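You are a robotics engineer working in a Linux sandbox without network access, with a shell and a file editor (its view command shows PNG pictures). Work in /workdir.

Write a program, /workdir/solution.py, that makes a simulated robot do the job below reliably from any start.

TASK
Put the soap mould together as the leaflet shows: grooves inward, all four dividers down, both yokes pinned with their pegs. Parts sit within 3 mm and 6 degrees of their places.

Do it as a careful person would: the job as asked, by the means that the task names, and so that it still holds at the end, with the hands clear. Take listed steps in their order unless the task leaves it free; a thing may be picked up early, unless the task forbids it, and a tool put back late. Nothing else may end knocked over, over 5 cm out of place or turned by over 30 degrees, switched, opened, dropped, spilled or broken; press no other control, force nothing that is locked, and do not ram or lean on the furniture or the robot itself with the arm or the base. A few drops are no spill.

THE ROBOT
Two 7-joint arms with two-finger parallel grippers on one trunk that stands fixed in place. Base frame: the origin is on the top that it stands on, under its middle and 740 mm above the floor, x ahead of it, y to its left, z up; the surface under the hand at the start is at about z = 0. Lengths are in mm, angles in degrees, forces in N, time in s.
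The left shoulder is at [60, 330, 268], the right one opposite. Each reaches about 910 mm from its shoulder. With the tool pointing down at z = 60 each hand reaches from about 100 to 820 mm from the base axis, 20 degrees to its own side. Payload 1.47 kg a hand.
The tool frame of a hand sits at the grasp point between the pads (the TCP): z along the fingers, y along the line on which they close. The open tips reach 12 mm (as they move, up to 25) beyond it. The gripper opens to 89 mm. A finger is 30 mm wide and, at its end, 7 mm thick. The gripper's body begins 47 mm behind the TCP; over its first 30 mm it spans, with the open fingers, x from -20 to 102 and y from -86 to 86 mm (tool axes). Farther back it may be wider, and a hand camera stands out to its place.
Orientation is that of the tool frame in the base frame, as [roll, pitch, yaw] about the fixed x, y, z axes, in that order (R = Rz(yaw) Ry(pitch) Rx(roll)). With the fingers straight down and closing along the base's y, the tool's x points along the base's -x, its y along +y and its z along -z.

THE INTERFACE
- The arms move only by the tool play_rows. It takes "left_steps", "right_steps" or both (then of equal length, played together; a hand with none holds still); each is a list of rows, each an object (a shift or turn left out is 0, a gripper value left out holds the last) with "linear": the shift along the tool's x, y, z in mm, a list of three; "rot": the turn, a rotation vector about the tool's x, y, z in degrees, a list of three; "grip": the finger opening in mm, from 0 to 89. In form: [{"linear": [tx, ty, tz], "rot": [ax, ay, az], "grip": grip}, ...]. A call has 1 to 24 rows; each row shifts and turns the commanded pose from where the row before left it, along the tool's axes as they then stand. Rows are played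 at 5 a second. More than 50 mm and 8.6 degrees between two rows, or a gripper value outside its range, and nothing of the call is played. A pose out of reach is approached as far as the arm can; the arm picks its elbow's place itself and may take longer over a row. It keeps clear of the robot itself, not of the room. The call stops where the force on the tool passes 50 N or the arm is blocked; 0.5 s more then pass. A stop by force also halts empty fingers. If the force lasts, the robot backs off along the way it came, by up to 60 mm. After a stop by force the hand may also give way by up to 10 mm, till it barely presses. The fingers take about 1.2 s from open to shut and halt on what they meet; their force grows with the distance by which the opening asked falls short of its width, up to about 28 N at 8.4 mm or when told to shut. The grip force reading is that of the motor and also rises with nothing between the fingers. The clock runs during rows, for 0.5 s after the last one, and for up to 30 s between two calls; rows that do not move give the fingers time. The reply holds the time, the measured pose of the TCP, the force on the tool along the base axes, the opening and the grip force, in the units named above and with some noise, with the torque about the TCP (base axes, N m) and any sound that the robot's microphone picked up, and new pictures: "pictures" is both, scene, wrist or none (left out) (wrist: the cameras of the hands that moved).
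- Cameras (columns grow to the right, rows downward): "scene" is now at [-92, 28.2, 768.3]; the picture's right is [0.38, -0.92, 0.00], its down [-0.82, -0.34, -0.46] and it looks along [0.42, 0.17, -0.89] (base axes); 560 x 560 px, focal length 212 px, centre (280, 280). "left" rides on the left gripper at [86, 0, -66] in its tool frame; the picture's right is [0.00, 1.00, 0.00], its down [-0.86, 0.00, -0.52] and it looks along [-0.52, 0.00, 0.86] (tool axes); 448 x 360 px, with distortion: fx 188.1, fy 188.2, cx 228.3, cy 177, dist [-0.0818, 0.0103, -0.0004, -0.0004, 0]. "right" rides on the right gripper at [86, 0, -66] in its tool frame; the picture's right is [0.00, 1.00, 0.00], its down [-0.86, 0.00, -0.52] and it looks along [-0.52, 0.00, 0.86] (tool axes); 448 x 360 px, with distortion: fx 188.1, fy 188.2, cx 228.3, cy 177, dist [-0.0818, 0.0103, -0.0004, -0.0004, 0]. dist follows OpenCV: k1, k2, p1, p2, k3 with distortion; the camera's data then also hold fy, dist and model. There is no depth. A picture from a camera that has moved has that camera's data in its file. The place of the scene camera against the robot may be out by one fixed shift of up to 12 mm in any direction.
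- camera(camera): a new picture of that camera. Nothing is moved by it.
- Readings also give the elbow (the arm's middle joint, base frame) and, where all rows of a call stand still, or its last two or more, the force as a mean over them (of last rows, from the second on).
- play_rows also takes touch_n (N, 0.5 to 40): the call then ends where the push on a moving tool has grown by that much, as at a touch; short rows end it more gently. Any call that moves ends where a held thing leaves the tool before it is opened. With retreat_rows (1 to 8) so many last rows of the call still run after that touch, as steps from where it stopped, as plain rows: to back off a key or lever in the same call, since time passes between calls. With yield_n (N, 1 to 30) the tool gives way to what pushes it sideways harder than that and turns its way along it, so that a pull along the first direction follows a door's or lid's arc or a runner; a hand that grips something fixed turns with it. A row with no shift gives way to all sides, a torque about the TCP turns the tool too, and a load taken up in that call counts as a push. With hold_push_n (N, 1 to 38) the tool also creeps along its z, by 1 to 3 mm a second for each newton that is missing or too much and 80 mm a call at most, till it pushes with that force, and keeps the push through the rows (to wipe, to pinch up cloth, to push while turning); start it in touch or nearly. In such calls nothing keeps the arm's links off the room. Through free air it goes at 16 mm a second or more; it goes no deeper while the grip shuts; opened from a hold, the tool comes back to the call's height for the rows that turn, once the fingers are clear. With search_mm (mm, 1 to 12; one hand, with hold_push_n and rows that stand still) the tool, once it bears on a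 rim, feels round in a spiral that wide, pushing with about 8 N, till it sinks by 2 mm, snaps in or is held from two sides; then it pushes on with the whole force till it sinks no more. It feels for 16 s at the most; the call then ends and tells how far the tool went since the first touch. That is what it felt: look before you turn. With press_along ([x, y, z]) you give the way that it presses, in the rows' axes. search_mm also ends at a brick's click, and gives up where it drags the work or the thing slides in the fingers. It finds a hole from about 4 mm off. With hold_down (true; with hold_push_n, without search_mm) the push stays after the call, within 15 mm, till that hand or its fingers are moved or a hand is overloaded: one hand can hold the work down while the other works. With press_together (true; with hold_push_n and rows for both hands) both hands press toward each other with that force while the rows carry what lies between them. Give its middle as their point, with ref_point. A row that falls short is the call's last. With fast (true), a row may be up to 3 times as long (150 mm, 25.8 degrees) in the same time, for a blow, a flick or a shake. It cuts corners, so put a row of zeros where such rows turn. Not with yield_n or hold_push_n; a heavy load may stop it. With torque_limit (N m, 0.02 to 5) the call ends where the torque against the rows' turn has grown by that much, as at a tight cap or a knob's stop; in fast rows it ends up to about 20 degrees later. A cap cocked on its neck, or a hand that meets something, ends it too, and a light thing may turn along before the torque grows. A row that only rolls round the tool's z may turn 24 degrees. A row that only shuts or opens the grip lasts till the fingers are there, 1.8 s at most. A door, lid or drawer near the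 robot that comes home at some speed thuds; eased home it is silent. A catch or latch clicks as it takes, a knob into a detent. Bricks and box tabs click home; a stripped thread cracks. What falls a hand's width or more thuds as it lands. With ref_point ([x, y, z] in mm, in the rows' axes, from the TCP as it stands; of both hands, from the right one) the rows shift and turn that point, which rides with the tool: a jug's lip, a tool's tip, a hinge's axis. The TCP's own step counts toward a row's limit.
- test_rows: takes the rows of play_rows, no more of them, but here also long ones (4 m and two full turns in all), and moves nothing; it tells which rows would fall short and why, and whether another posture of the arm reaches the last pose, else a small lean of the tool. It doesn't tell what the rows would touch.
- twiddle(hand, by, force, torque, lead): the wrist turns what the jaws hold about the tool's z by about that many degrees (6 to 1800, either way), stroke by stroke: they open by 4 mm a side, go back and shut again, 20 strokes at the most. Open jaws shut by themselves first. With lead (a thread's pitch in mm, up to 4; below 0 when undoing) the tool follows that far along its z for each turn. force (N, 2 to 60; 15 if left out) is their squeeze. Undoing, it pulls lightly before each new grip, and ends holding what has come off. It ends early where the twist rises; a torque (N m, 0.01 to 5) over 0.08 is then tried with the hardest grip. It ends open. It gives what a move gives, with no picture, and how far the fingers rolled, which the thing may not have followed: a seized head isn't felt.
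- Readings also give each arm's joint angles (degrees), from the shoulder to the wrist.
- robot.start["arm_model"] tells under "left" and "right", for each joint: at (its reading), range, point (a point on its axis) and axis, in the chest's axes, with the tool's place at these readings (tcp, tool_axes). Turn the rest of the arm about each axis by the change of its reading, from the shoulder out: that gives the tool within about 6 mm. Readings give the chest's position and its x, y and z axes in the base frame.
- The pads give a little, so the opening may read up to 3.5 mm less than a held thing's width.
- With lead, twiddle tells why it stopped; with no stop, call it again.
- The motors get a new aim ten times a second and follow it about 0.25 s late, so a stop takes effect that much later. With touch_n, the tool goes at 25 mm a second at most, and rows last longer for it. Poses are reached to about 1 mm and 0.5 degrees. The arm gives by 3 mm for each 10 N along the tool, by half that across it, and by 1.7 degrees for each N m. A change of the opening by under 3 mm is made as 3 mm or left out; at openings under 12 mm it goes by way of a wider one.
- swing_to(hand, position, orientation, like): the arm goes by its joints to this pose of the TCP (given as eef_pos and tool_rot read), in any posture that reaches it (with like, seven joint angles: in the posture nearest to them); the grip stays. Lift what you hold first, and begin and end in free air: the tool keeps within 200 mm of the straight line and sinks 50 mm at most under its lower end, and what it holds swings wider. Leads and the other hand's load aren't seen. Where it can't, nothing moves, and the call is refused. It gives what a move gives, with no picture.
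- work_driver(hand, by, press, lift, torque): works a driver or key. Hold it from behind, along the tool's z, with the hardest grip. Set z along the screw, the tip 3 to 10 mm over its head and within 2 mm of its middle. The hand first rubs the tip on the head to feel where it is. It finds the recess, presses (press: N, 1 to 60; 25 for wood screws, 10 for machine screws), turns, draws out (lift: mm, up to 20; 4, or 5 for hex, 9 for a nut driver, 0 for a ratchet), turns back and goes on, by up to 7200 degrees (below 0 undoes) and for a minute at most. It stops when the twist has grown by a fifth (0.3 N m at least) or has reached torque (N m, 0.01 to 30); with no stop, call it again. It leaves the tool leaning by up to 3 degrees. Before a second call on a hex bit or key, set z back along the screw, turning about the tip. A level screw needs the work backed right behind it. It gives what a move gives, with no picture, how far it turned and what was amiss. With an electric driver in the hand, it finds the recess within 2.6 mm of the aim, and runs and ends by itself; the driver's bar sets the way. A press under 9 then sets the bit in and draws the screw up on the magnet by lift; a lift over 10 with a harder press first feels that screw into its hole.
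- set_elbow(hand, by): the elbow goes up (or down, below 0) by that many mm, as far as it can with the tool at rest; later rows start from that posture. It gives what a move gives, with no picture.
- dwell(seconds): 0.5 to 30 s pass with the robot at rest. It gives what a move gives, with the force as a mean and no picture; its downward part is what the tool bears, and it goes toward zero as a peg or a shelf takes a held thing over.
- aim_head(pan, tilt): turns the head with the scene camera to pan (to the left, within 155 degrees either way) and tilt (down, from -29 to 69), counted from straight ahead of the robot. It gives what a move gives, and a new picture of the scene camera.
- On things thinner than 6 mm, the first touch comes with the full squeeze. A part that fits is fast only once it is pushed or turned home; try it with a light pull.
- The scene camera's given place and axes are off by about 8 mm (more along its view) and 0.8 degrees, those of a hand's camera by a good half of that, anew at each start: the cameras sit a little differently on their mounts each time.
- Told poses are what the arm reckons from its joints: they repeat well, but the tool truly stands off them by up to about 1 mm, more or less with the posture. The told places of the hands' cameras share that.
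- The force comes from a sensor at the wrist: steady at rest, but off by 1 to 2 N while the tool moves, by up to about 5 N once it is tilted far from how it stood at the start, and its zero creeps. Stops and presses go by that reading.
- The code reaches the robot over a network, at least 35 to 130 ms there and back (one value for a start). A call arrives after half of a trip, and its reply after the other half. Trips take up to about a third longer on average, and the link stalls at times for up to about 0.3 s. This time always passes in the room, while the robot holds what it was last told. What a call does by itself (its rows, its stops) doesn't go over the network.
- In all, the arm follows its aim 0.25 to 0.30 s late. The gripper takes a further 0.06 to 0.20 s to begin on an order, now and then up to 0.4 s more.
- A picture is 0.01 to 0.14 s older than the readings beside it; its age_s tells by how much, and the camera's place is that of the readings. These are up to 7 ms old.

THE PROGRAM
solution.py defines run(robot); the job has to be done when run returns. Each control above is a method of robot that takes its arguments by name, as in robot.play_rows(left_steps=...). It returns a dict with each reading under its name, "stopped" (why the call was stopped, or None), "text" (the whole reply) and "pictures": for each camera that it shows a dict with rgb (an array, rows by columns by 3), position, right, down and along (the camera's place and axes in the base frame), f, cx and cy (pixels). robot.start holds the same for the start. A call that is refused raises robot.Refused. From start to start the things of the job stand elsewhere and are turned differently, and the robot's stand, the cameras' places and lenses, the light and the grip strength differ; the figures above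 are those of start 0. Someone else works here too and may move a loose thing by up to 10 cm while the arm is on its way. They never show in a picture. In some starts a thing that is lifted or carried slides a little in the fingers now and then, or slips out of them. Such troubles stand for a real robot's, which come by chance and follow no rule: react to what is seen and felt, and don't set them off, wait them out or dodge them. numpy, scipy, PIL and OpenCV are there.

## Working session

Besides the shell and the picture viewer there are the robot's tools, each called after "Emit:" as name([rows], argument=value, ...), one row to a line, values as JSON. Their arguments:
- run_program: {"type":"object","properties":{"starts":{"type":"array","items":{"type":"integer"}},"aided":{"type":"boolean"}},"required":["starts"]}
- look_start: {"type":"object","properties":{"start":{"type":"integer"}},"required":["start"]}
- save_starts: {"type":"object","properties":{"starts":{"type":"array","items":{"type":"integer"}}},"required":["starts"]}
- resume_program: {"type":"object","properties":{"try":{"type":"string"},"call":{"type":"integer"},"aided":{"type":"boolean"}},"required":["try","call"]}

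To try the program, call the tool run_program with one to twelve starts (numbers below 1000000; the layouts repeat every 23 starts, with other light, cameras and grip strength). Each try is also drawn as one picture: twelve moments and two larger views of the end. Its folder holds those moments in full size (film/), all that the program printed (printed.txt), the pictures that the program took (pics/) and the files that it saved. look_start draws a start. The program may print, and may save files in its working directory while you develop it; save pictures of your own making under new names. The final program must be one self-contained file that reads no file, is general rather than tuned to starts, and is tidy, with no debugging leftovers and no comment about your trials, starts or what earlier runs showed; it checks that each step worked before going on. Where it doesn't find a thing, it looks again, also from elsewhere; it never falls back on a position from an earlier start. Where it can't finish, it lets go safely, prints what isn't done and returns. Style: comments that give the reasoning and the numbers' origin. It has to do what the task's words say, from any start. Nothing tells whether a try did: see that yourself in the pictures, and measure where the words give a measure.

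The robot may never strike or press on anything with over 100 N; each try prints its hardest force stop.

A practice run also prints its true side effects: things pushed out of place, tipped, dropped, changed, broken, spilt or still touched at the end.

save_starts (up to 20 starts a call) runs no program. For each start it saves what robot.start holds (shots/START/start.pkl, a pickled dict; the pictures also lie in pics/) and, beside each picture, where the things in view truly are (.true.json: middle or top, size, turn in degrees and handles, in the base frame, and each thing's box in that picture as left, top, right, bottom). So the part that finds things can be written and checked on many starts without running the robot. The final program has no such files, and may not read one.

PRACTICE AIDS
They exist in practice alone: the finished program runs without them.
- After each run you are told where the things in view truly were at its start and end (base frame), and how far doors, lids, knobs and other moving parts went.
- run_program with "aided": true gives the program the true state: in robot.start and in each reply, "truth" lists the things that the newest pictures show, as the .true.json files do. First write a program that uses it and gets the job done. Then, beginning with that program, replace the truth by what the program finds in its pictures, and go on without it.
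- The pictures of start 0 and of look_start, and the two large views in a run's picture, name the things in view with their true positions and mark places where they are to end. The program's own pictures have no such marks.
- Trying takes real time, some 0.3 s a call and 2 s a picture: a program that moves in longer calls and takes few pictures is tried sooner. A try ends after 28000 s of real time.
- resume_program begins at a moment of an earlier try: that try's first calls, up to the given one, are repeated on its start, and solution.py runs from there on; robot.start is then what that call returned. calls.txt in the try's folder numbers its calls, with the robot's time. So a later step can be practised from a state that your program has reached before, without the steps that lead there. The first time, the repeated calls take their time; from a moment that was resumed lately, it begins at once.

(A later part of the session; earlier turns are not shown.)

```bash
cd /workdir; cat src/40_arm.py src/50_bench.py
```

```text
# ---------------------------------------------------------------- the arms
class Trouble(Exception):
    """A step did not work out; the text says how."""


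def upright(at, heading):
    """The tool pointing down at a point, its camera looking along the heading."""
    return pose(at, (0, 0, heading)) @ spin(y=180)


def above(T, by):
    """A tool pose raised along the pads' plane, as steeply as that allows."""
    return shift(*by * frame((0, 0, 0), T[:3, 1], (0, 0, 1))[:3, 2]) @ T


class Arm:
    def __init__(self, robot, name, readings):
        self.robot, self.name, self.readings = robot, name, readings
        self.side = 1 if name == 'left' else -1
        model = readings['arm_model'][name]
        self.points = np.array(model['point']) + readings['chest position']
        self.axes, self.zero, self.limits = (np.array(model[k]) for k in ('axis', 'at', 'range'))
        self.tool = pose(np.add(model['tcp'], readings['chest position']),
                         turn_of(np.transpose(model['tool_axes'])))
        self.shoulder = self.points[1]
        self.camera = Camera()
        self.aim = self.pose                    # rows add up from the commanded pose
        self.load = self.grasp = None           # the body in the fingers, and how it was taken
        self.misses = 0                         # how often that has failed to go into its place
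        self.berths = []                        # postures to wait in while the other arm works
        self.grudges = []                       # tool poses that did not work out

    @property
    def pose(self):
        T = pose(self.readings[self.name + '_eef_pos'])
        T[:3, :3] = Rotation.from_euler('xyz', self.readings[self.name + '_tool_rot'], True).as_matrix()
        return T

    @property
    def force(self):
        return np.array(self.readings[self.name + '_ft_force'])

    @property
    def opening(self):
        return self.readings[self.name + '_gripper_width']

    @property
    def joints(self):
        return np.array(self.readings[self.name + '_joint angles'])

    def chain(self, joints):
        """The tool's pose, and the joints' points and axes, at these joint angles."""
        T, points, axes = np.eye(4), [], []
        for point, axis, change in zip(self.points, self.axes, joints - self.zero):
            points.append(apply(T, point))
            axes.append(T[:3, :3] @ axis)
            link = pose(turn=axis * change)
            link[:3, 3] = point - link[:3, :3] @ point
            T = T @ link
        return T @ self.tool, np.array(points), np.array(axes)

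    def rough_posture(self, T):
        """Joint angles from the triangle of upper arm and forearm, as if the tool pointed straight down."""
        x, y, z = apply(T, (0, 0, -WRIST[1])) - self.shoulder
        azimuth = np.degrees(np.arctan2(y, x))
        wrist = np.array([np.hypot(x, y) - WRIST[0], z])
        a, b = norm(UPPER_ARM), norm(FOREARM)
        d = np.clip(norm(wrist), 100, a + b - 10)
        lean = lambda v: np.degrees(np.arctan2(*v))
        opposite = lambda p, q, r: np.degrees(np.arccos((p * p + q * q - r * r) / (2 * p * q)))
        j2 = lean(wrist) - opposite(a, d, b) - lean(UPPER_ARM)
        j4 = 180 - opposite(a, b, d) + lean(UPPER_ARM) - lean(FOREARM)
        j7 = self.side * wrap(yaw_of(T) - azimuth)
        return np.array([-self.side * azimuth, j2, 0, j4, 0, 180 - j2 - j4, j7])

    def posture(self, T, like=None):
        """Joint angles for a pose, with the elbow straight up or as in `like`; None if it is out of reach."""
        joints = self.rough_posture(T) if like is None else like
        # Newton's method; a degree counts as much as 5 mm.
        scale = np.repeat((1, 5), 3)
        for _ in range(15):
            here, points, axes = self.chain(joints)
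            error = offset(T, here) * scale
            if norm(error) < 0.5:
                joints = wrap(joints)
                # The arm is straight with the fourth joint at 23 degrees, and steers badly near that.
                return joints if self.leeway(joints).min() > 1 and joints[3] > 40 else None
            J = (np.c_[np.radians(np.cross(axes, here[:3, 3] - points)), axes] * scale).T
            J[:, 2] = 0
            step = J.T @ np.linalg.solve(J @ J.T + 0.01 * np.eye(6), error)
            joints = joints + step * min(1, 30 / np.abs(step).max())
        return None

    def leeway(self, joints):
        return np.minimum(joints - self.limits[:, 0], self.limits[:, 1] - joints)

    def limbs(self, joints):
        """The arm as balls, from the wrist to the shoulder: centres and radii."""
        tool, points, axes = self.chain(joints)
        shoulder, elbow, wrist = points[[1, 3, 5]]
        # The forearm leaves the elbow at its outer side and bends round to its own axis, 78 mm off the elbow's.
        bend, outward = wrist + axes[4] * (axes[4] @ (elbow - wrist)), self.side * 75 * axes[3]
        knots = [apply(tool, (0, 0, -170)), apply(tool, (0, 0, -WRIST[1])), wrist, 0.7 * bend + 0.3 * wrist,
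                 bend + outward, elbow + outward, elbow, shoulder]
        steps = np.r_[0, 0.5, 1, 1.5, np.linspace(2, 3, 5), 3.5, 4, 5, np.linspace(6, 7, 7)]
        centres = np.transpose([np.interp(steps, range(8), k) for k in np.transpose(knots)])
        # The shoulder's housing stands out at the inner side.
        housing = shoulder - self.side * 60 * axes[1] + np.outer((0, 0.3), elbow - shoulder)
        return np.r_[centres, housing], np.r_[np.interp(steps, range(8), (45, 48, 55, 58, 58, 62, 72, 72)), 73, 73]

    def note(self, reply):
        """Take in a reply. Returns why the call was stopped, if it was."""
        self.readings.update(reply)
        stopped = reply['stopped']
        short = norm(offset(self.pose, self.aim))
        if stopped or short > 6:
            if not stopped or 'blocked' in stopped: log('  short', self.name, float(short), stopped, self.joints, reply['text'].split('time:')[0][:300])  #DBG
            self.aim = self.pose
        stopped = stopped or (short > 10 and 'it fell short of its aim')
        # The pads give by 3.5 mm at most, so any narrower opening has nothing in it.
        if self.load and self.opening < self.grasp.width - 3.6:
            part = self.unload()
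            part.lost = True
            raise Trouble(f'the {part.shape.name} has slipped out of the fingers')
        return stopped

    def unload(self):
        """Count the held part as standing where it is now, and return it."""
        part, self.load = self.load, None
        part.put(self.pose @ part.in_hand, ON_TABLE)
        return part

    def swing(self, joints):
        """Go to a posture by the joints, which also undoes any drift of the elbow and of the aim."""
        T = self.chain(joints)[0]
        angles = Rotation.from_matrix(T[:3, :3]).as_euler('xyz', True)
        try:
            reply = self.robot.swing_to(hand=self.name, position=T[:3, 3].tolist(),
                                        orientation=angles.tolist(), like=joints.tolist())
        except self.robot.Refused as refused:
            log('REFUSED', self.name, self.joints, joints, refused)  #DBG
            # A swing wants more room than rows do; 2.5 degrees of a joint make a row of 40 mm at most.
            way = np.linspace(self.joints, joints, int(np.abs(joints - self.joints).max() / 2.5) + 2)
            return self.follow([self.chain(j)[0] for j in way[1:]], 45)
        self.aim = T
        return self.note(reply)

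    def go(self, way, goal=None):
        """Rise straight to the first posture, swing through the others, and come down straight to the goal."""
        top = self.chain(way[0])[0]
        stopped = norm(offset(top, self.aim)) > 3 and self.move(top)
        for a, b in zip(way, way[1:]):
            # A swing keeps near its chord, so a wide one is made in pieces.
            for joints in np.linspace(a, b, int(np.abs(b - a)[:6].max() / 70) + 2)[1:]:
                stopped = stopped or self.swing(joints)
        if not stopped and goal is not None and norm(offset(goal, self.aim)) > 0.1:
            stopped = self.move(goal, 20)
        if stopped:
            raise Trouble(f'the {self.name} arm was stopped on its way: {stopped}')

    def play(self, poses, grip=None, **options):
        """Play one row for each pose. Returns why the call was stopped, if it was."""
        for first in range(0, len(poses), 24):
            rows = []
            for T in poses[first:first + 24]:
                step = inv(self.aim) @ T
                rows.append({'linear': step[:3, 3].tolist(), 'rot': turn_of(step).tolist()})
                self.aim = T
            if grip is not None:
                rows[0]['grip'] = float(grip)
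            stopped = self.note(self.robot.play_rows(**{self.name + '_steps': rows}, **options))
            if stopped:
                return stopped
        return None

    def follow(self, stops, step=30.0, turn=6.0, **options):
        """Go straight from pose to pose, in rows of at most this many mm and degrees."""
        poses = []
        for start, end in zip([self.aim, *stops], stops):
            way = offset(end, start)
            count = max(1, int(np.ceil(max(norm(way[:3]) / step, norm(way[3:]) / turn))))
            poses += [moved(start, way * k / count) for k in range(1, count + 1)]
        return self.play(poses, **options)

    def move(self, T, step=30.0, **options):
        return self.follow([T], step, **options)

    def lift(self, by, step=30.0, **options):
        return self.move(shift(z=by) @ self.aim, step, **options)

    def back(self, by, step=30.0):
        """Draw the fingers out along the way that they point."""
        return self.move(self.aim @ shift(z=-by), step)

    def grip(self, opening):
        self.note(self.robot.play_rows(**{self.name + '_steps': [{'grip': float(opening)}]}))

    def look(self):
        """A picture, placed by the tool's reading, since it is by those readings that the hand is steered."""
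        self.readings.update(self.robot.camera(camera=self.name))
        return View(self.readings['pictures'][self.name], self.camera, self.pose, self.opening)


# ---------------------------------------------------------------- getting about
CARRY_HEIGHT = 215.0    # of the TCP: a held part then clears the finished mould, 110 high, by 25 mm
SURVEY_HEIGHT = 340.0   # clear of the leaflet, and low enough for a peg to cover several pixels
CLOSE_HEIGHT = 240.0    # for a closer look, with the finger tips still well over the mould
LEEWAY = np.array([40, 35, 0, 35, 15, 25, 60])   # how far a detour may take each joint
HOVER = 70.0            # the TCP over its grasp for a close look: the thing is then mid-picture


def connect(start, end, limits, free):
    """A way between two postures, in straight pieces that are all `free` (two random trees that meet)."""
    if free(start, end):
        return [start, end]
    low = np.maximum(np.minimum(start, end) - LEEWAY, limits[:, 0] + 3)
    high = np.minimum(np.maximum(start, end) + LEEWAY, limits[:, 1] - 3)
    trees = [[start]], [[end]]                  # each node is the way to it from its tree's root
    for turn in range(600):
        goal, tips = CHANCE.uniform(low, high), {}
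        for side in (turn % 2, 1 - turn % 2):
            tip = min(trees[side], key=lambda way: norm(way[-1] - goal))
            for joints in np.linspace(tip[-1], goal, int(norm(goal - tip[-1]) / 15) + 2)[1:]:
                if not free(tip[-1], joints):
                    break
                tip = tip + [joints]
                trees[side].append(tip)
            tips[side], goal = tip, tip[-1]
        if norm(tips[0][-1] - tips[1][-1]) < 1e-6:
            way, rest = [start], tips[0][1:] + tips[1][-2::-1]
            while rest:
                skip = next((k for k in range(len(rest) - 1, 0, -1) if free(way[-1], rest[k])), 0)
                way, rest = way + [rest[skip]], rest[skip + 1:]
            return way
    return None


class Bench:
    """What is known of the table, and safe ways for the arms over it."""

    def __init__(self, robot):
        readings = dict(robot.start)
        self.arms = [Arm(robot, name, readings) for name in ('left', 'right')]
        self.bodies, self.furniture, self.room = [], [], None
        self.strains = {}                       # those worked out for the plan in hand

    def other(self, arm):
        return self.arms[arm is self.arms[0]]

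    @property
    def resting(self):
        """All the things that are not in a hand."""
        return [b for b in self.furniture + self.bodies if not b.held]

    def gaps(self, arm, joints, opening, load=None, without=None, berths=None):
        """How near a posture comes to the table, other arm, walls, posts, own arm and each thing.

        The other arm counts as standing in the best of the given berths, or else as it stands.
        """
        hand, points, radii = self.bulk(arm, joints, opening, load)
        other = self.other(arm)

        def post(xy, radius, height):
            return np.maximum(norm(points[:, :2] - xy) - radius, points[:, 2] - height) - radii

        # The posts' radii hold the margin that the robot itself keeps from them. An arm's upper part
        # stands on its own post, so only hand and wrist count against that.
        gaps = [hand[:, 2], np.max([self.gap_to(other, berth, points, radii) for berth in berths or [other.joints]]),
                self.room.walls - points[:, :2] - radii[:, None], post((0, 0), 40, 800),
                post(other.shoulder[:2], 70, 300), post(arm.shoulder[:2], 70, 300)[:len(hand) + 3],
                cdist(hand, points[-8:]) - radii[-8:]]
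        gaps += [b.distance(points) - radii for b in self.resting if b is not without]
        return np.array([g.min() for g in gaps])

    @staticmethod
    def bulk(arm, joints, opening, load=None):
        """Points on the hand and its load; then these and the limbs together, as balls."""
        tool = arm.chain(joints)[0]
        hand = apply(tool, hand_skin(round(opening)))
        if load:
            hand = np.r_[hand, apply(tool @ load.in_hand, skin(load.shape.bounds))]
        centres, radii = arm.limbs(joints)
        return hand, np.r_[hand, centres], np.r_[np.zeros(len(hand)), radii]

    @staticmethod
    def gap_to(arm, joints, points, radii):
        """From balls to an arm in a posture, with the 15 mm more that the robot keeps from its housing."""
        centres, sizes = arm.limbs(joints)
        sizes[-2:] += 15
        load = apply(arm.load.in_hand, skin(arm.load.shape.bounds, 40)) if arm.load else np.zeros((0, 3))
        hand = apply(arm.chain(joints)[0], [(0, 0, -20), (20, 0, -100), *load])
        centres, sizes = np.r_[centres, hand], np.r_[sizes, 90, 90, np.full(len(load), 20)]
        return (cdist(points, centres) - sizes - radii[:, None]).min()

    def over(self, arm, T, berths, like=None):
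        """The posture for a pose lifted to the carrying height; None if there is none.

        The hand is drawn in if it is then out of reach, or away if it is too near the other arm.
        """
        other = self.other(arm)
        inward, away = arm.shoulder[:2] - T[:2, 3], T[:2, 3] - other.shoulder[:2]
        steps = [inward * share for share in (0, 0.04, 0.08, 0.12, 0.16)] + [away / norm(away) * d for d in (25, 50, 80)]
        best = -np.inf, None
        for step in steps:
            joints = arm.posture(shift(*step, max(0, CARRY_HEIGHT - T[2, 3])) @ T, like)
            if joints is not None:
                gap = max(self.gap_to(other, berth, *self.bulk(arm, joints, 40)[1:]) for berth in berths)
                if gap > 8:
                    return joints
                best = max(best, (gap, joints), key=lambda b: b[0])
        return best[1]

    def strain(self, arm, T, opening, without=None, rise=HOVER):
        """How awkward it is to come down to a pose; infinite where the hand can't."""
        key = arm, opening, without, rise, (np.round(T, 2) + 0.0).tobytes()
        if key in self.strains:
            return self.strains[key]
        self.strains[key], berths = np.inf, self.other(arm).berths
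        total = sum(8 * np.exp(-norm(offset(T, grudge)) / 25) for grudge in arm.grudges)
        # Close to its own foot the arm is folded to its limit, which may be passed half way down only.
        if arm.posture(above(T, rise / 2)) is None:
            return np.inf
        for z in (0, rise, None):
            joints = self.over(arm, T, berths) if z is None else arm.posture(above(T, z))
            if joints is None:
                return np.inf
            gaps = self.gaps(arm, joints, opening, None, without, berths)
            if gaps.min() < 0 or arm.leeway(joints)[6] < 6:
                return np.inf
            # Last come a nearly straight arm, and one that reaches across close by the mast and the other shoulder.
            if z is not None:
                total += (np.exp(-gaps / 12).sum() + np.exp(-arm.leeway(joints) / 8).sum()
                          + np.exp((40 - joints[3]) / 15) + 3 * ramp(joints[0], 68, 76))
        self.strains[key] = total
        return total

    def route(self, arm, goal, berth):
        """Postures from over the hand to over a goal, with the other arm in that berth; None if there is no way."""
        start, end = self.over(arm, arm.aim, [berth], arm.joints), self.over(arm, goal, [berth])
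        if end is None:
            return None
        start = arm.joints if start is None else start
        gaps = lambda joints: self.gaps(arm, joints, arm.opening, arm.load, berths=[berth])
        # The way passes over all that may stand on the table, but need be no freer than its ends are.
        need = np.minimum(np.minimum(gaps(start), gaps(end)) - 2, [100] + [25] * (len(gaps(end)) - 1))
        between = lambda a, b: np.linspace(a, b, int(np.abs(b - a).max() / 5) + 2)[1:]
        return connect(start, end, arm.limits, lambda a, b: all((gaps(q) >= need).all() for q in between(a, b)))

    def travel(self, arm, goal, later=()):
        """Take the hand to a pose in free air, with the other arm out of its way there and at later poses."""
        other = self.other(arm)
        postures = [arm.posture(T) for T in (goal, *later)] + [self.over(arm, goal, other.berths)]
        bulks = [self.bulk(arm, joints, arm.opening)[1:] for joints in postures if joints is not None]
        there = lambda berth: np.abs(other.joints - berth).max() < 5
        room = lambda berth: min(70, *(self.gap_to(other, berth, *bulk) for bulk in bulks))
        # An arm that holds a part had better wait over the bare table.
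        exposed = lambda berth: bool(other.load) and self.space(other.chain(berth)[0][None, :2, 3], self.furniture)[0] < 60
        for berth in sorted(other.berths, key=lambda b: 50 * exposed(b) - room(b) - 25 * there(b))[:4] if bulks else ():
            way = room(berth) > -10 and self.route(arm, goal, berth)
            aside = way and not there(berth) and self.route(other, other.chain(berth)[0], arm.joints)
            if aside:
                other.go(aside)
            if way and (aside or there(berth)):
                return arm.go(way, goal)
        log('NOWAY', arm.name, arm.joints, other.joints, postures[0], np.array([room(b) for b in other.berths if bulks]))  #DBG
        raise Trouble(f'the {arm.name} arm has no free way')

    def space(self, xy, things):
        """From points on the table to its edge, the posts, or the nearest of these things."""
        gaps = [np.minimum(xy - self.room.low, self.room.high - xy).min(1), cdist(xy, POSTS).min(1) - 110]
        return np.min(gaps + [b.distance(at_height(xy, 5)) for b in things], 0)

    def map_room(self, views):
        self.room, self.furniture = Room(views), []
        for shape in FURNITURE:
            self.furniture.append(Body(shape, Chart(views, self.room).footing(shape, self.resting), ON_TABLE))
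        self.choose_berths()

    def choose_berths(self):
        """An arm waits upright or leaning away, best as far round to its own side as the wall allows."""
        for arm in self.arms:
            arm.berths = []
            for radius, height, count in ((430, 400, 4), (570, 340, 2)):
                found = []
                for azimuth in arm.side * np.arange(80, -21, -10):
                    at = apply(spin(z=azimuth), (radius, 0, 0)) + (*arm.shoulder[:2], height)
                    joints = arm.posture(upright(at, azimuth + 180))
                    _, points, radii = self.bulk(arm, joints, 89)
                    if (self.room.walls - points[:, :2] - radii[:, None]).min() > 30:
                        found.append(joints)
                arm.berths += found[::3][:count]

    def look_at(self, xy, earlier=(), height=SURVEY_HEIGHT):
        """A picture of a spot on the table, from a side other than those of the earlier views."""
        options = []
        for arm, heading, back in itertools.product(self.arms, range(0, 360, 30), (0.25, 0.6)):
            ahead = apply(spin(z=heading), (1, 0, 0))
            T = upright(np.r_[xy, height] - ahead * back * height, heading)
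            joints = arm.posture(T)
            if not arm.load and joints is not None and self.gaps(arm, joints, 89, berths=self.other(arm).berths[:1]).min() > 25:
                eye = (T @ HAND_CAMERA)[:3, 3]
                seen = sum(np.exp(-norm(eye - v.eye[:3, 3]) / 150) for v in earlier)
                options.append((seen + back + np.exp(-arm.leeway(joints)[6] / 20), arm, T))
        for _, arm, T in sorted(options, key=lambda o: o[0])[:5]:
            with contextlib.suppress(Trouble):
                self.travel(arm, T)
                if arm.opening < 85:
                    arm.grip(89)
                return [arm.look()]
        return []

    def first_views(self):
        """Four pictures with each hand, from poses that are safe wherever the wall is."""
        views = []
        for arm in self.arms:
            arm.lift(SURVEY_HEIGHT - arm.aim[2, 3], grip=89)
        spots = ((440, 380, 180), (440, 110, 180), (330, 140, 90), (340, 330, -90))
        postures = {arm: [arm.posture(upright((x, arm.side * y, SURVEY_HEIGHT), arm.side * heading))
                          for x, y, heading in spots] for arm in self.arms}
        for arm in self.arms:
            arm.swing(postures[arm][0])
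        for arm in self.arms:
            own = [arm.look()]
            for joints in postures[arm][1:]:
                arm.swing(joints)
                own.append(arm.look())
            first_calibration(own)
            views += own
        return views

    def find(self, body, views, guesses=(), near=None):
        """Find a body in the views, first near a spot if one is given; take more views till it shows."""
        table = [(x, y) for y in np.linspace(self.room.low[1] + 200, self.room.high[1] - 200, 4) for x in (150, 380)]
        for attempt in range(8):
            local = near is not None and attempt < 3
            chart = Chart(views, self.room, near, 200 + body.shape.size[0] / 3) if local else Chart(views, self.room)
            slanting = len(body.shape.rests) > 1 and (local or attempt > 1)
            match = search(chart, body, self.resting, guesses, body.shape.rests, slanting) if views else 0.0
            body.put(right_way(views, body, self.resting, guesses[0] if guesses else body.T), ON_TABLE)
            log('find', body.shape.name, float(match), body.T[:3, 3], yaw_of(body.T), body.T[2, :3], len(views))  #DBG
            # A first look, and a find far from where the thing was lost, have to be more convincing.
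            far = near is not None and norm(body.middle[:2] - near) > 300
            if match > (SURE if local and attempt == 0 else (MATCH + SURE) / 2 if far else MATCH):
                body.lost = False
                return True
            # A poor match is often the right thing half hidden, so that gets a closer look first.
            if match > MATCH / 3 and attempt % 2 == 0:
                guesses, spots, height = [*guesses, body.T], [body.middle[:2]] * 2, CLOSE_HEIGHT
            elif local:
                spots, height = near + corners(box(90, 90, 0))[::2, :2], CLOSE_HEIGHT
            else:
                spots, height = table, SURVEY_HEIGHT
            for xy in spots:
                views += self.look_at(xy, views, height)
        return False
```

```bash
cd /workdir; cat src/55_grasps.py src/60_job.py
```

```text
# ---------------------------------------------------------------- ways to hold a part
# For each kind of part: the width that the fingers take, how far down its top they reach,
# how far from its middle they may do so, and how far above its seat it first meets the mould.
WIDTH = {SIDE: 16, END: 18, DIVIDER: 5, YOKE: 20, PEG: 18}
REACH = {SIDE: 26, END: 24, DIVIDER: 24, YOKE: 12.5, PEG: 17}
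OFF_CENTRE = {SIDE: (0, -39, 39, -78, 78), END: (0, -22, 22), DIVIDER: (0,), YOKE: (0, -33, 33), PEG: (0,)}
ENTRY = {SIDE: BASE_TOP - POCKET_FLOOR, END: RIM - BASE_TOP, DIVIDER: RIM - BASE_TOP, YOKE: YOKE_LEGS, PEG: PEG_SHANK}
# The blocks by which a part can be picked up however it lies, and the axes across which.
# Pads touch a round piece only along its middle.
HANDLES = {SIDE: [(SIDE.bounds, (1, 2))], END: [(END.bounds, (0, 1, 2))],
           DIVIDER: [(DIVIDER.hull[0], (0, 1)), (box(15, 2.5, (0, 76)), (2,))],
           YOKE: [(box(50, 10, (YOKE_LEGS, 30)), (1, 2))],
           PEG: [(box(2, 9, (PEG_SHANK, 46)), (1,)), (box(2, 3.3, (0, 20)), (1,)), (box(2, 2, (0, 49)), (2,))]}


# The tool's pose in a part's frame, the width between the pads, and how wide they open to get there.
# A grasp `seats` the part if the fingers can stay on all the way into the mould.
Grasp = collections.namedtuple('Grasp', 'cost T width opening seats')


def twins(shape):
    """The turns that leave a part looking the same."""
    return [spin(z=a) for a in range(0, 360, {SIDE: 360, PEG: 15}.get(shape, 180))]


def all_rests(shape):
    return [rest @ twin for rest in shape.rests for twin in twins(shape)[::6 if shape is PEG else 1]]


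@functools.cache
def seating_grasps(shape):
    """Ways to take a part from its top, across its thickness.

    Beside an arm's foot the hand has no room over the part's middle: it may then take it nearer
    an end, and lean in the part's plane.
    """
    found = []
    for twin, heading, lean, along in itertools.product(
            twins(shape), (0, 180) if shape is SIDE else (0,), (0, -15, 15, -30, 30), OFF_CENTRE[shape]):
        # The finger's lowest corner goes equally deep at any lean, and nearer the middle as it leans.
        corner = np.copysign(15, lean)
        T = (twin @ pose((along, 0, shape.size[2] - REACH[shape]), (0, 0, heading)) @ shift(-corner * (1 - abs(lean) / 45))
             @ spin(y=180 - lean) @ shift(-corner, 0, -tip_reach(WIDTH[shape])))
        camera = apply(T, (104, 0, -47))
        if shape.distance(camera[None])[0] > 10:
            found.append(Grasp((lean / 12) ** 2 + (12 * along / shape.size[0]) ** 2 / 2, T,
                               WIDTH[shape], WIDTH[shape] + 18, True))
    return sorted(found, key=lambda g: g.cost)


def lifting_grasps(part, others):
    """Ways to pick a part up however it lies, with the fingers as deep as the things round it allow."""
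    shape, world, found = part.shape, part.world(), []
    near = [b.distance for b in others if b is not part and b.distance(part.middle[None])[0] < norm(shape.size) / 2 + 60]
    near += [lambda points: box_distance(apply(inv(world), points), shape.boxes)]
    turns = [world]
    if shape is PEG:
        level = world @ spin(z=np.degrees(np.arctan2(world[2, 1], world[2, 0])))
        turns = [level @ spin(z=a) for a in range(0, 180, 30 if abs(world[2, 2]) > 0.9 else 180)]
    handles = [(block, axis) for block, axes in HANDLES[shape] for axis in axes]
    for T, (block, axis), spare in itertools.product(turns, handles, (18, 7)):
        if abs(T[2, axis]) > 0.6:
            continue
        middle, width = frame(apply(T, block.mean(0)), T[:3, axis], (0, 0, 1)), np.ptp(block[:, axis])
        half, _, top = apply(inv(middle) @ T, corners(block)).max(0)
        opening = min(89, round(width) + spare)
        # What the finger tips sweep as they shut, and the rest of the hand.
        swept = [skin(box(15, (s * (width / 2 + 1.5), s * (opening / 2 + 7)), tip_reach(width) - np.array([25, 0])), 5)
                 for s in (1, -1)]
        hand = np.concatenate([*swept, hand_skin(opening)])
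        depths = np.arange(8, -0.4 * top, -0.5)[:25]
        for heading, lean, along in itertools.product(
                (0, 180), range(-45, 46, 15), {max(0, half - 15) * k for k in (0, -0.5, 0.5, -1, 1)}):
            tools = [middle @ pose((along, 0, -depth), (0, 0, heading)) @ spin(y=180 - lean) @ shift(z=-tip_reach(width))
                     for depth in depths]
            for depth, tool in zip(depths, tools):
                points = apply(tool, hand)
                if points[:, 2].min() > 1 and all(distance(points).min() > 1 for distance in near):
                    cost = 1 + (lean / 20) ** 2 + (8 * along / norm(shape.size)) ** 2 + (8 - depth) / 4 + 35 / spare
                    found.append(Grasp(cost, inv(world) @ tool, width, opening, False))
                    break
    return sorted(found, key=lambda g: g.cost)


def hands_apart(giver, taker):
    """How near two hands on one part come to each other, as the one comes and the other goes."""
    gaps = []
    for a, b in ((giver, taker), (taker, giver)):
        points = np.concatenate([hand_skin(a.opening) - (0, 0, back) for back in (0, 20, 45, 70)])
        gaps += [box_distance(apply(inv(b.T) @ a.T, points), hand_boxes(opening)).min() for opening in (b.width, b.opening)]
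    return min(gaps)


def meetings(giver, taker, side):
    """Poses of a part in mid-air before the trunk, at which two hands on it come from their own sides."""
    tips, wrists = (np.array([apply(g.T, (0, 0, -back)) for g in (giver, taker)]) for back in (0, WRIST[1]))
    between = frame(tips.mean(0), side * (wrists[0] - wrists[1]), (wrists - tips).mean(0) + 5 * giver.T[:3, 0])
    for tilt, at in itertools.product((2, -25, 25, -50, 50, -85, 85, 175),
                                      ((330, 0, 280), (330, 100, 280), (330, -100, 280), (400, 0, 330))):
        yield pose(at, (0, tilt, 0)) @ inv(between)


def way_in(shape, end, face):
    """A part's way into the mould, as poses about its seat, with one lower corner leading.

    Pockets and grooves have no more play than the arm has scatter. So a side's corner dips in well
    clear of the walls and is drawn against the long one and then the short one, which nudges the
    loose base into line. A block or divider feels to and fro for the groove at one end, leans on
    that side a little, and feels for the groove at its other end.
    """
    # The corner's way in from the end wall, in from the long wall and down from the rim; pitch, roll, yaw.
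    if shape is SIDE:
        stages = [(5, 3, -3, 3, 12, 0), (5, 3, 2.5, 3, 12, 0), (5, -2.5, 2.7, 3, 12, 0), (5, -2, 7, 3, 0, 0),
                  (-3, -1.5, 7, 3, 0, 0), (-4, -1.5, 7.5, 1, 0, 0), (-4, -1.5, 7.5, 0, 0, 0)]
    elif shape in (END, DIVIDER):
        stages = [(2, 0, -4, 6, 0, 0), (2, 0, 1.5, 6, 0, 0), (2, 2, 1.7, 6, 0, 0), (2, -2, 1.9, 6, 0, 0),
                  (2, 0, 2.1, 6, 0, 0), (1, 0, 5, 6, 0, 0), (-2, 0, 5.5, 6, 0, 0), (-2, 0, 5.5, 2.8, 0, 0),
                  (-2, 0, 5.5, 2.6, 0, 1.7), (-2, 0, 5.5, 2.4, 0, -1.7), (-2, 0, 5.5, 2.2, 0, 0),
                  (-2, 0, 7, 0, 0, 0), (0, 0, 10, 0, 0, 0)]
    else:
        stages = [(0, 0, -4, 0, 0, 0), (0, 0, 6, 0, 0, 0)]
    corner = shape.bounds[1] * (end, face, 0)
    return [pose(corner + (-end * x, -face * y, ENTRY[shape] - depth), (0, 0, yaw)) @ spin(y=end * pitch)
            @ spin(x=-face * roll) @ shift(*-corner) for x, y, depth, pitch, roll, yaw in stages]


def apart(shape, A, B):
    """How far a part's ends lie apart between two poses of it."""
    points = corners(shape.bounds)
    return norm(apply(A, points) - apply(B, points)).max()


# ---------------------------------------------------------------- handling the parts
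SAGGING = (0.15, 0.3, 4, 0.3, 0.1, 0.3)         # if a held part gives way at all, it mostly just sinks
JUST_SEEN = (0.6, 0.6, 0.1, 0.03, 0.03, 0.2)    # the arm's slack between two pictures
HELD_OUT = (4, 4, 4, 0.5, 0.5, 0.5)             # a part in the other hand
# The play that each kind of part has at its place on the base.
IN_MOULD = {SIDE: (0.4, 0.4, 0.1, 0.3, 0.05, 0.15), END: (0.6, 0.8, 0.2, 0.2, 0.5, 0.8),
            DIVIDER: (0.6, 0.8, 0.2, 0.2, 0.5, 0.8), YOKE: (1, 0.6, 0.2, 0.2, 0.3, 0.8),
            PEG: (1, 1, 0.3, 1, 1, 0.1)}
# The leaflet's steps, each with its places on the base.
STEPS = {SIDE: [pose((0, POCKET_Y, POCKET_FLOOR)), pose((0, -POCKET_Y, POCKET_FLOOR), (0, 0, 180))],
         END: [pose((x, 0, BASE_TOP), (0, 0, 90)) for x in END_X],
         DIVIDER: [pose((x, 0, BASE_TOP), (0, 0, 90)) for x in DIVIDER_X],
         YOKE: [pose((x, 0, RIM - YOKE_LEGS), (0, 0, 90)) for x in END_X],
         PEG: [pose((x, 0, RIM - YOKE_LEGS), (0, 0, 90)) for x in END_X]}
SLOTS = [pose((x, 0, HOLDER_FLOOR), (0, 0, 90)) for x in HOLDER_X]


class Handling(Bench):
    """The things that can be done with a part. Each checks its own outcome, and raises Trouble if that is bad."""

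    def __init__(self, robot):
        super().__init__(robot)
        self.base, self.holder = (Body(shape, shift(-999), ON_TABLE) for shape in (BASE, HOLDER))
        self.just_found = None

    def loose(self, shape):
        return [b for b in self.bodies if b.shape is shape and b.root is not self.base]

    def mounted(self, shape):
        return [b for b in self.bodies if b.shape is shape and b.root is self.base]

    def vacant(self, shape):
        return [p for p in STEPS.get(shape, ()) if all(norm(b.T[:2, 3] - p[:2, 3]) > 15 for b in self.mounted(shape))]

    def seat(self, shape, place):
        """A place on the base, corrected for where the parts under it truly sit."""
        if shape is SIDE:
            return place
        top = lambda body, x=0: apply(body.T, (x, 0, body.shape.size[2]))[:2]
        hole = lambda kind: min(map(top, self.mounted(kind)), key=lambda xy: norm(xy - place[:2, 3]))
        a, b = (top(side, place[0, 3] * np.sign(side.T[0, 0])) for side in self.mounted(SIDE))
        middle, skew = (a + b) / 2, np.degrees(np.arctan((a[0] - b[0]) / (b[1] - a[1])))
        if shape is YOKE:
            middle[0], skew = hole(END)[0], 0
        elif shape is PEG:
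            middle, skew = (hole(END) + hole(YOKE)) / 2, 0
        return pose((*middle, place[2, 3]), (0, 0, 90 + skew))

    def check(self, arm, body):
        """Fit a body anew in a picture from where the hand is, and make sure that it has not been moved."""
        view, was = arm.look(), body.T
        chart = Chart([view], self.room, body.middle[:2], 130 + body.shape.size[0] / 2)
        match = search(chart, body, self.resting, [was], [spin(z=-yaw_of(was)) @ shift(*-was[:2, 3]) @ was])
        body.put(right_way([view], body, self.resting, was), ON_TABLE)
        if body.shape is PEG:
            # It looks the same at any turn, so it keeps the one that the plan was made for.
            body.put(body.T @ spin(z=yaw_of(inv(body.T) @ was)), ON_TABLE)
        log('check', body.shape.name, match, offset(body.T, was))  #DBG
        # Just where it was seen before, a weaker match will do.
        if match < (MATCH if apart(body.shape, body.T, was) > 5 else 0.33):
            body.put(was, ON_TABLE)
            body.lost = True
            raise Trouble(f'the {body.shape.name} does not show where it was')
        if apart(body.shape, body.T, was) > 14:
            raise Trouble(f'the {body.shape.name} does not stand as it did')
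        fit([view], family(body, self.resting), self.resting, (2, 2))
        log('  ', keep(view, trace(view, family(body, self.resting), self.resting, 2)))  #DBG
        return view

    def shut_on(self, arm, part, grasp, goal):
        """Shut the fingers. Returns whether they hold something of the right width."""
        arm.grip(0)
        log('grip', arm.opening, arm.force, offset(arm.pose, goal))  #DBG
        if not -3.6 < arm.opening - grasp.width < 2:
            arm.grip(grasp.opening)
            return False
        # The pads draw the part into their plane; within that it stays as the hand found it.
        x, _, z, _, pitch, _ = offset(inv(arm.pose) @ goal, np.eye(4))
        part.put(np.eye(4), SAGGING, pose((x, 0, z), (0, pitch, 0)) @ inv(grasp.T))
        arm.load, arm.grasp, arm.misses = part, grasp, 0
        return True

    def take(self, arm, part, grasp, later):
        self.travel(arm, above(part.world() @ grasp.T, HOVER), [part.world() @ grasp.T, *later])
        arm.grip(grasp.opening)
        goal = self.check(arm, part.root).as_told(part.world() @ grasp.T)
        arm.move(above(goal, HOVER - 25))
        if grasp.seats:
            stopped = arm.move(goal, 5, touch_n=5)
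        else:
            # A part that lies flat leaves the tips little to spare, so they feel for what it lies on,
            # and then rise by as much as they will come forward in shutting.
            forward = tip_reach(grasp.width) - tip_reach(grasp.opening)
            stopped = arm.move(above(goal, 6), 5, touch_n=4)
            if not stopped:
                touched = arm.move(above(goal, -forward - 3), 1, touch_n=3)
                log('feel', touched and touched[:20], offset(arm.pose, goal), forward)  #DBG
                arm.move(above(arm.aim, forward + 0.4) if touched else above(goal, -1))
                stopped = arm.pose[2, 3] > goal[2, 3] + 3.5
        if stopped or not self.shut_on(arm, part, grasp, goal):
            log('take', part.shape.name, stopped, offset(arm.pose, goal))  #DBG
            arm.move(above(arm.aim, HOVER), 15)
            part.root.lost = True
            raise Trouble(f'the fingers did not get hold of the {part.shape.name}')
        # Slowly at first: a divider has to come out of its slot without taking the holder along.
        stopped = arm.lift(24, 4) or arm.lift(HOVER - 24, 15)
        if stopped:
            self.let_go(arm).lost = True
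            raise Trouble(f'lifting the {part.shape.name} was stopped: {stopped}')

    def let_go(self, arm):
        part = arm.unload()
        arm.grip(min(89, arm.grasp.width + 12))
        arm.move(above(arm.aim, 50), 10)
        return part

    def put_down(self, arm, T):
        """Set the held part on the table, to take it anew."""
        part = arm.load
        goal = T @ inv(part.in_hand)
        self.travel(arm, shift(z=HOVER) @ goal, [goal])
        # It may have sunk in the fingers, so the table is felt for.
        arm.move(shift(z=12) @ goal, 5, touch_n=5) or arm.move(shift(z=-8) @ goal, 1, touch_n=4)
        log('put', offset(arm.pose, goal), arm.force)  #DBG
        early = arm.pose[2, 3] > goal[2, 3] + 18
        # If it meets something too early wherever it goes, it does not sit in the fingers as was thought.
        if early and arm.misses < 3:
            arm.misses += 1
            arm.lift(HOVER, 15)
            raise Trouble(f'something is in the way of the {part.shape.name}')
        self.let_go(arm).put(T, ON_TABLE)
        part.lost = early

    def hand_over(self, giver, grasp, T):
        """Hold the part out at T, and have the other hand take it by its top."""
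        part, taker = giver.load, self.other(giver)
        self.travel(giver, T @ inv(part.in_hand))
        shown = Body(part.shape, giver.pose @ part.in_hand, HELD_OUT)
        ready = shown.T @ grasp.T @ shift(z=-2 * HOVER)
        way = self.route(taker, ready, giver.joints)
        if not way:
            raise Trouble(f'the {taker.name} arm has no free way to the other hand')
        taker.go(way, ready)
        taker.grip(grasp.opening)
        stopped = taker.move(shown.T @ grasp.T @ shift(z=-HOVER), 5, touch_n=5)
        view = taker.look()
        scenery = [shown, Body(Shape('hand', None, hand_boxes(giver.opening)), giver.pose, HELD_OUT)]
        # It may have slid toward the giver's finger tips.
        starts = [shift(*slid * giver.pose[:3, 2]) @ shown.T for slid in (0, 5, 10)]
        match = track([view], shown, [shown], scenery, [*starts, sweep([view], shown, [shown], scenery)])
        log('over', match, offset(shown.T, shown.expected), stopped, keep(view, trace(view, [shown], scenery, 2)))  #DBG
        goal = view.as_told(shown.T @ grasp.T)
        stopped = stopped or (match < 0.3 and 'it does not show as it should')
        turned = right_way([view], shown, scenery, shown.T)
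        if not stopped and apart(part.shape, turned, shown.T) > 1:
            part.put(np.eye(4), SAGGING, inv(giver.pose) @ turned)
            stopped = 'it is the other way round'
        stopped = stopped or taker.move(goal @ shift(z=-50), 10) or taker.move(goal, 4, touch_n=5)
        if stopped or not self.shut_on(taker, part, grasp, goal):
            giver.misses += 1
            taker.move(ready, 10)
            raise Trouble(f'the {part.shape.name} was not handed over: {stopped or "the fingers missed it"}')
        giver.load = None
        giver.grip(giver.grasp.opening)
        giver.back(40, 5) or giver.back(100, 20)
        log('  handed', taker.force, taker.opening)  #DBG

    def sight(self, arm, sigma):
        """Fit both the held part and the mould in one picture, so that the camera's errors cancel."""
        part, view, base = arm.load, arm.look(), self.base
        mould, scenery = family(base, self.resting), self.resting + [part]
        # A part can sink in the fingers but not rise; taken from the other hand, it may be 2 mm off either way.
        starts = [part.T] + [shift(z=-sunk) for sunk in range(0, 13, 2)]
        match = track([view], part, [part], scenery, starts, lambda T: T[2, 3] < 2.5)
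        log('  regard', match, offset(part.T, part.expected))  #DBG
        base.put(base.T, sigma)
        match = track([view], base, mould, scenery, [base.T] + [sweep([view], base, mould, scenery)] * (sigma is ON_TABLE))
        log('  base', match, offset(base.T, base.expected)[[0, 1, 5]])  #DBG
        # The mould shows well in the first, higher look; less will do if it has just been seen from all sides.
        if sigma is ON_TABLE and match < (MATCH if self.just_found is base else SURE):
            base.put(base.expected, ON_TABLE)
            base.lost = True
            raise Trouble('the mould does not show where it was')
        fit([view], mould + [part], scenery, (2, 2))
        log('  ', keep(view, trace(view, mould + [part], scenery, 2)))  #DBG
        return view

    def insert(self, arm, place, twin):
        part = arm.load
        shape, entry = part.shape, ENTRY[part.shape]

        def over(height, T=np.eye(4)):
            return shift(z=height) @ self.base.T @ self.seat(shape, place) @ T @ twin @ inv(part.in_hand)

        # From higher up the whole base shows, which a side held right over it hides.
        self.travel(arm, over(100), [over(0)])
        view = self.sight(arm, ON_TABLE)
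        stopped = arm.move(view.as_told(over(entry + 12)), 5, touch_n=8)
        if not stopped:
            view = self.sight(arm, JUST_SEEN)
            # The end nearer the fingers leads, or the other after a miss; the part leans to where the hand has room.
            along, ways = (twin @ inv(part.in_hand))[0, 3], []
            for end, face in itertools.product((1, -1), repeat=2):
                way = [view.as_told(over(0, T)) for T in way_in(shape, end, face)]
                cost = 100 * (end * along < -10) + ((end * twin[0, 0] > 0) == arm.misses)
                ways.append((cost + min(50, self.strain(arm, way[1], arm.grasp.width, rise=5)), way))
            stopped = self.feel_in(arm, min(ways, key=lambda w: w[0])[1], view.as_told(over(0))[2, 3])
        if stopped:
            arm.misses += 1
            arm.lift(max(5, over(entry + 15)[2, 3] - arm.aim[2, 3]), 3)
            raise Trouble(f'the {shape.name} did not go down')
        self.let_go(arm).put(self.seat(shape, place), IN_MOULD[shape], self.base)
        self.inspect([arm.look()], [part])

    @staticmethod
    def feel_in(arm, way, seated):
        """Take a part along its way in and down to the tool height `seated`. Returns whether it got stuck."""
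        shape = arm.load.shape
        height = lambda: arm.pose[2, 3] - seated
        down = lambda to: shift(z=seated + to - arm.aim[2, 3]) @ arm.aim
        arm.move(way[0], 3)
        idle = arm.force[2]
        for T in way[1:]:
            stopped = arm.move(T, 1, turn=1, touch_n=5 if shape in (YOKE, PEG) else 10)
            if stopped or VERBOSE: log('  in' if stopped else '  stage', [W is T for W in way].index(True) - 1, arm.force @ (T @ arm.load.in_hand)[:3, :3], (offset(arm.pose, T).reshape(2, 3) @ (T @ arm.load.in_hand)[:3, :3]).ravel())  #DBG
            # Light touches are part of the way in, but being held up by 2.5 mm is a corner on the rim.
            if stopped and arm.pose[2, 3] > T[2, 3] + 2.5 and shape is not PEG:
                return True
        # So is a lasting push on a block or divider, which turns in the fingers before it stops the hand.
        if shape in (END, DIVIDER): log('  push', float(arm.force[2] - idle))  #DBG
        if shape in (END, DIVIDER) and arm.force[2] - idle > 3.5:
            return True
        for _ in range(3 if shape is PEG else 1):
            stopped = height() > 10 and arm.move(down(4), 3, touch_n=6)
            stopped or arm.move(down(-4), 1, touch_n=5)
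            log('  down', stopped and stopped[:20], arm.force, height())  #DBG
            # The holes in yoke and block are not bevelled; a peg that bears on either rim feels round for it.
            if shape is not PEG or height() < 10:
                break
            arm.play([arm.aim] * 2, hold_push_n=8, search_mm=3, press_along=(-arm.aim[2, :3]).tolist())
            arm.aim = arm.pose
            log('  searched', arm.readings['text'][:200], arm.force, height())  #DBG
        # What stands only a little high has sunk in the fingers; the picture afterwards tells.
        return height() > min(ENTRY[shape] / 3, 6)

    def stance(self, views, part):
        """How far a part stands above its seat, at its higher end; with the pose that fits it best."""
        seat, sigma, half = part.expected, part.sigma, part.shape.bounds[1, 0]
        # A side may be caught on the rim with either end or both; the others wedge on their way down.
        rim = ENTRY[SIDE]
        lifts = [(0, rim), (rim, 0), (rim, rim)] if part.shape is SIDE else [(h, h) for h in (4, 8, 12)]
        starts = [part.T] + [seat @ pose((0, 0, (a + b) / 2), (0, np.degrees((a - b) / half / 2), 0)) for a, b in lifts]
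        loose = Body(part.shape, seat, (0.7, 0.5, 4, 0.3, np.degrees(4 / max(half, 60)), 0.3), self.base)
        track(views, loose, [loose], [b for b in self.resting if b is not part], starts)
        return apply(inv(seat) @ loose.T, [(-half, 0, 0), (half, 0, 0)])[:, 2].max(), loose.world()

    def inspect(self, views, parts):
        """Fit the mould in the views, and give up for lost each of these parts that does not show in its place."""
        base, mould = self.base, family(self.base, self.resting)
        base.put(base.T, ON_TABLE)
        track(views, base, mould, self.resting, [base.T, sweep(views, base, mould, self.resting)])
        traces = fit(views, mould, self.resting, (3, 2, 2))
        log('  ', keep(views[0], [e for e in traces if e.view is views[0]]))  #DBG
        base.lost = agreement(traces) < MATCH
        for part in () if base.lost else parts:
            match = agreement([e for e in traces if e.body is part], unseen=0.5)
            height, T = self.stance(views, part)
            log('  placed', part.shape.name, match, part.T[:3, 3], offset(part.T, part.expected)[3:], 'height', height)  #DBG
            # Seated parts come out up to 1.5 mm high for a side and 4 mm for the others; caught ones 8 and more.
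            turned = apart(part.shape, right_way(views, part, self.resting, part.T), part.T) > 1
            if match < 0.4 or height > 5 or turned:
                part.put(T, ON_TABLE)
                part.lost = True
```

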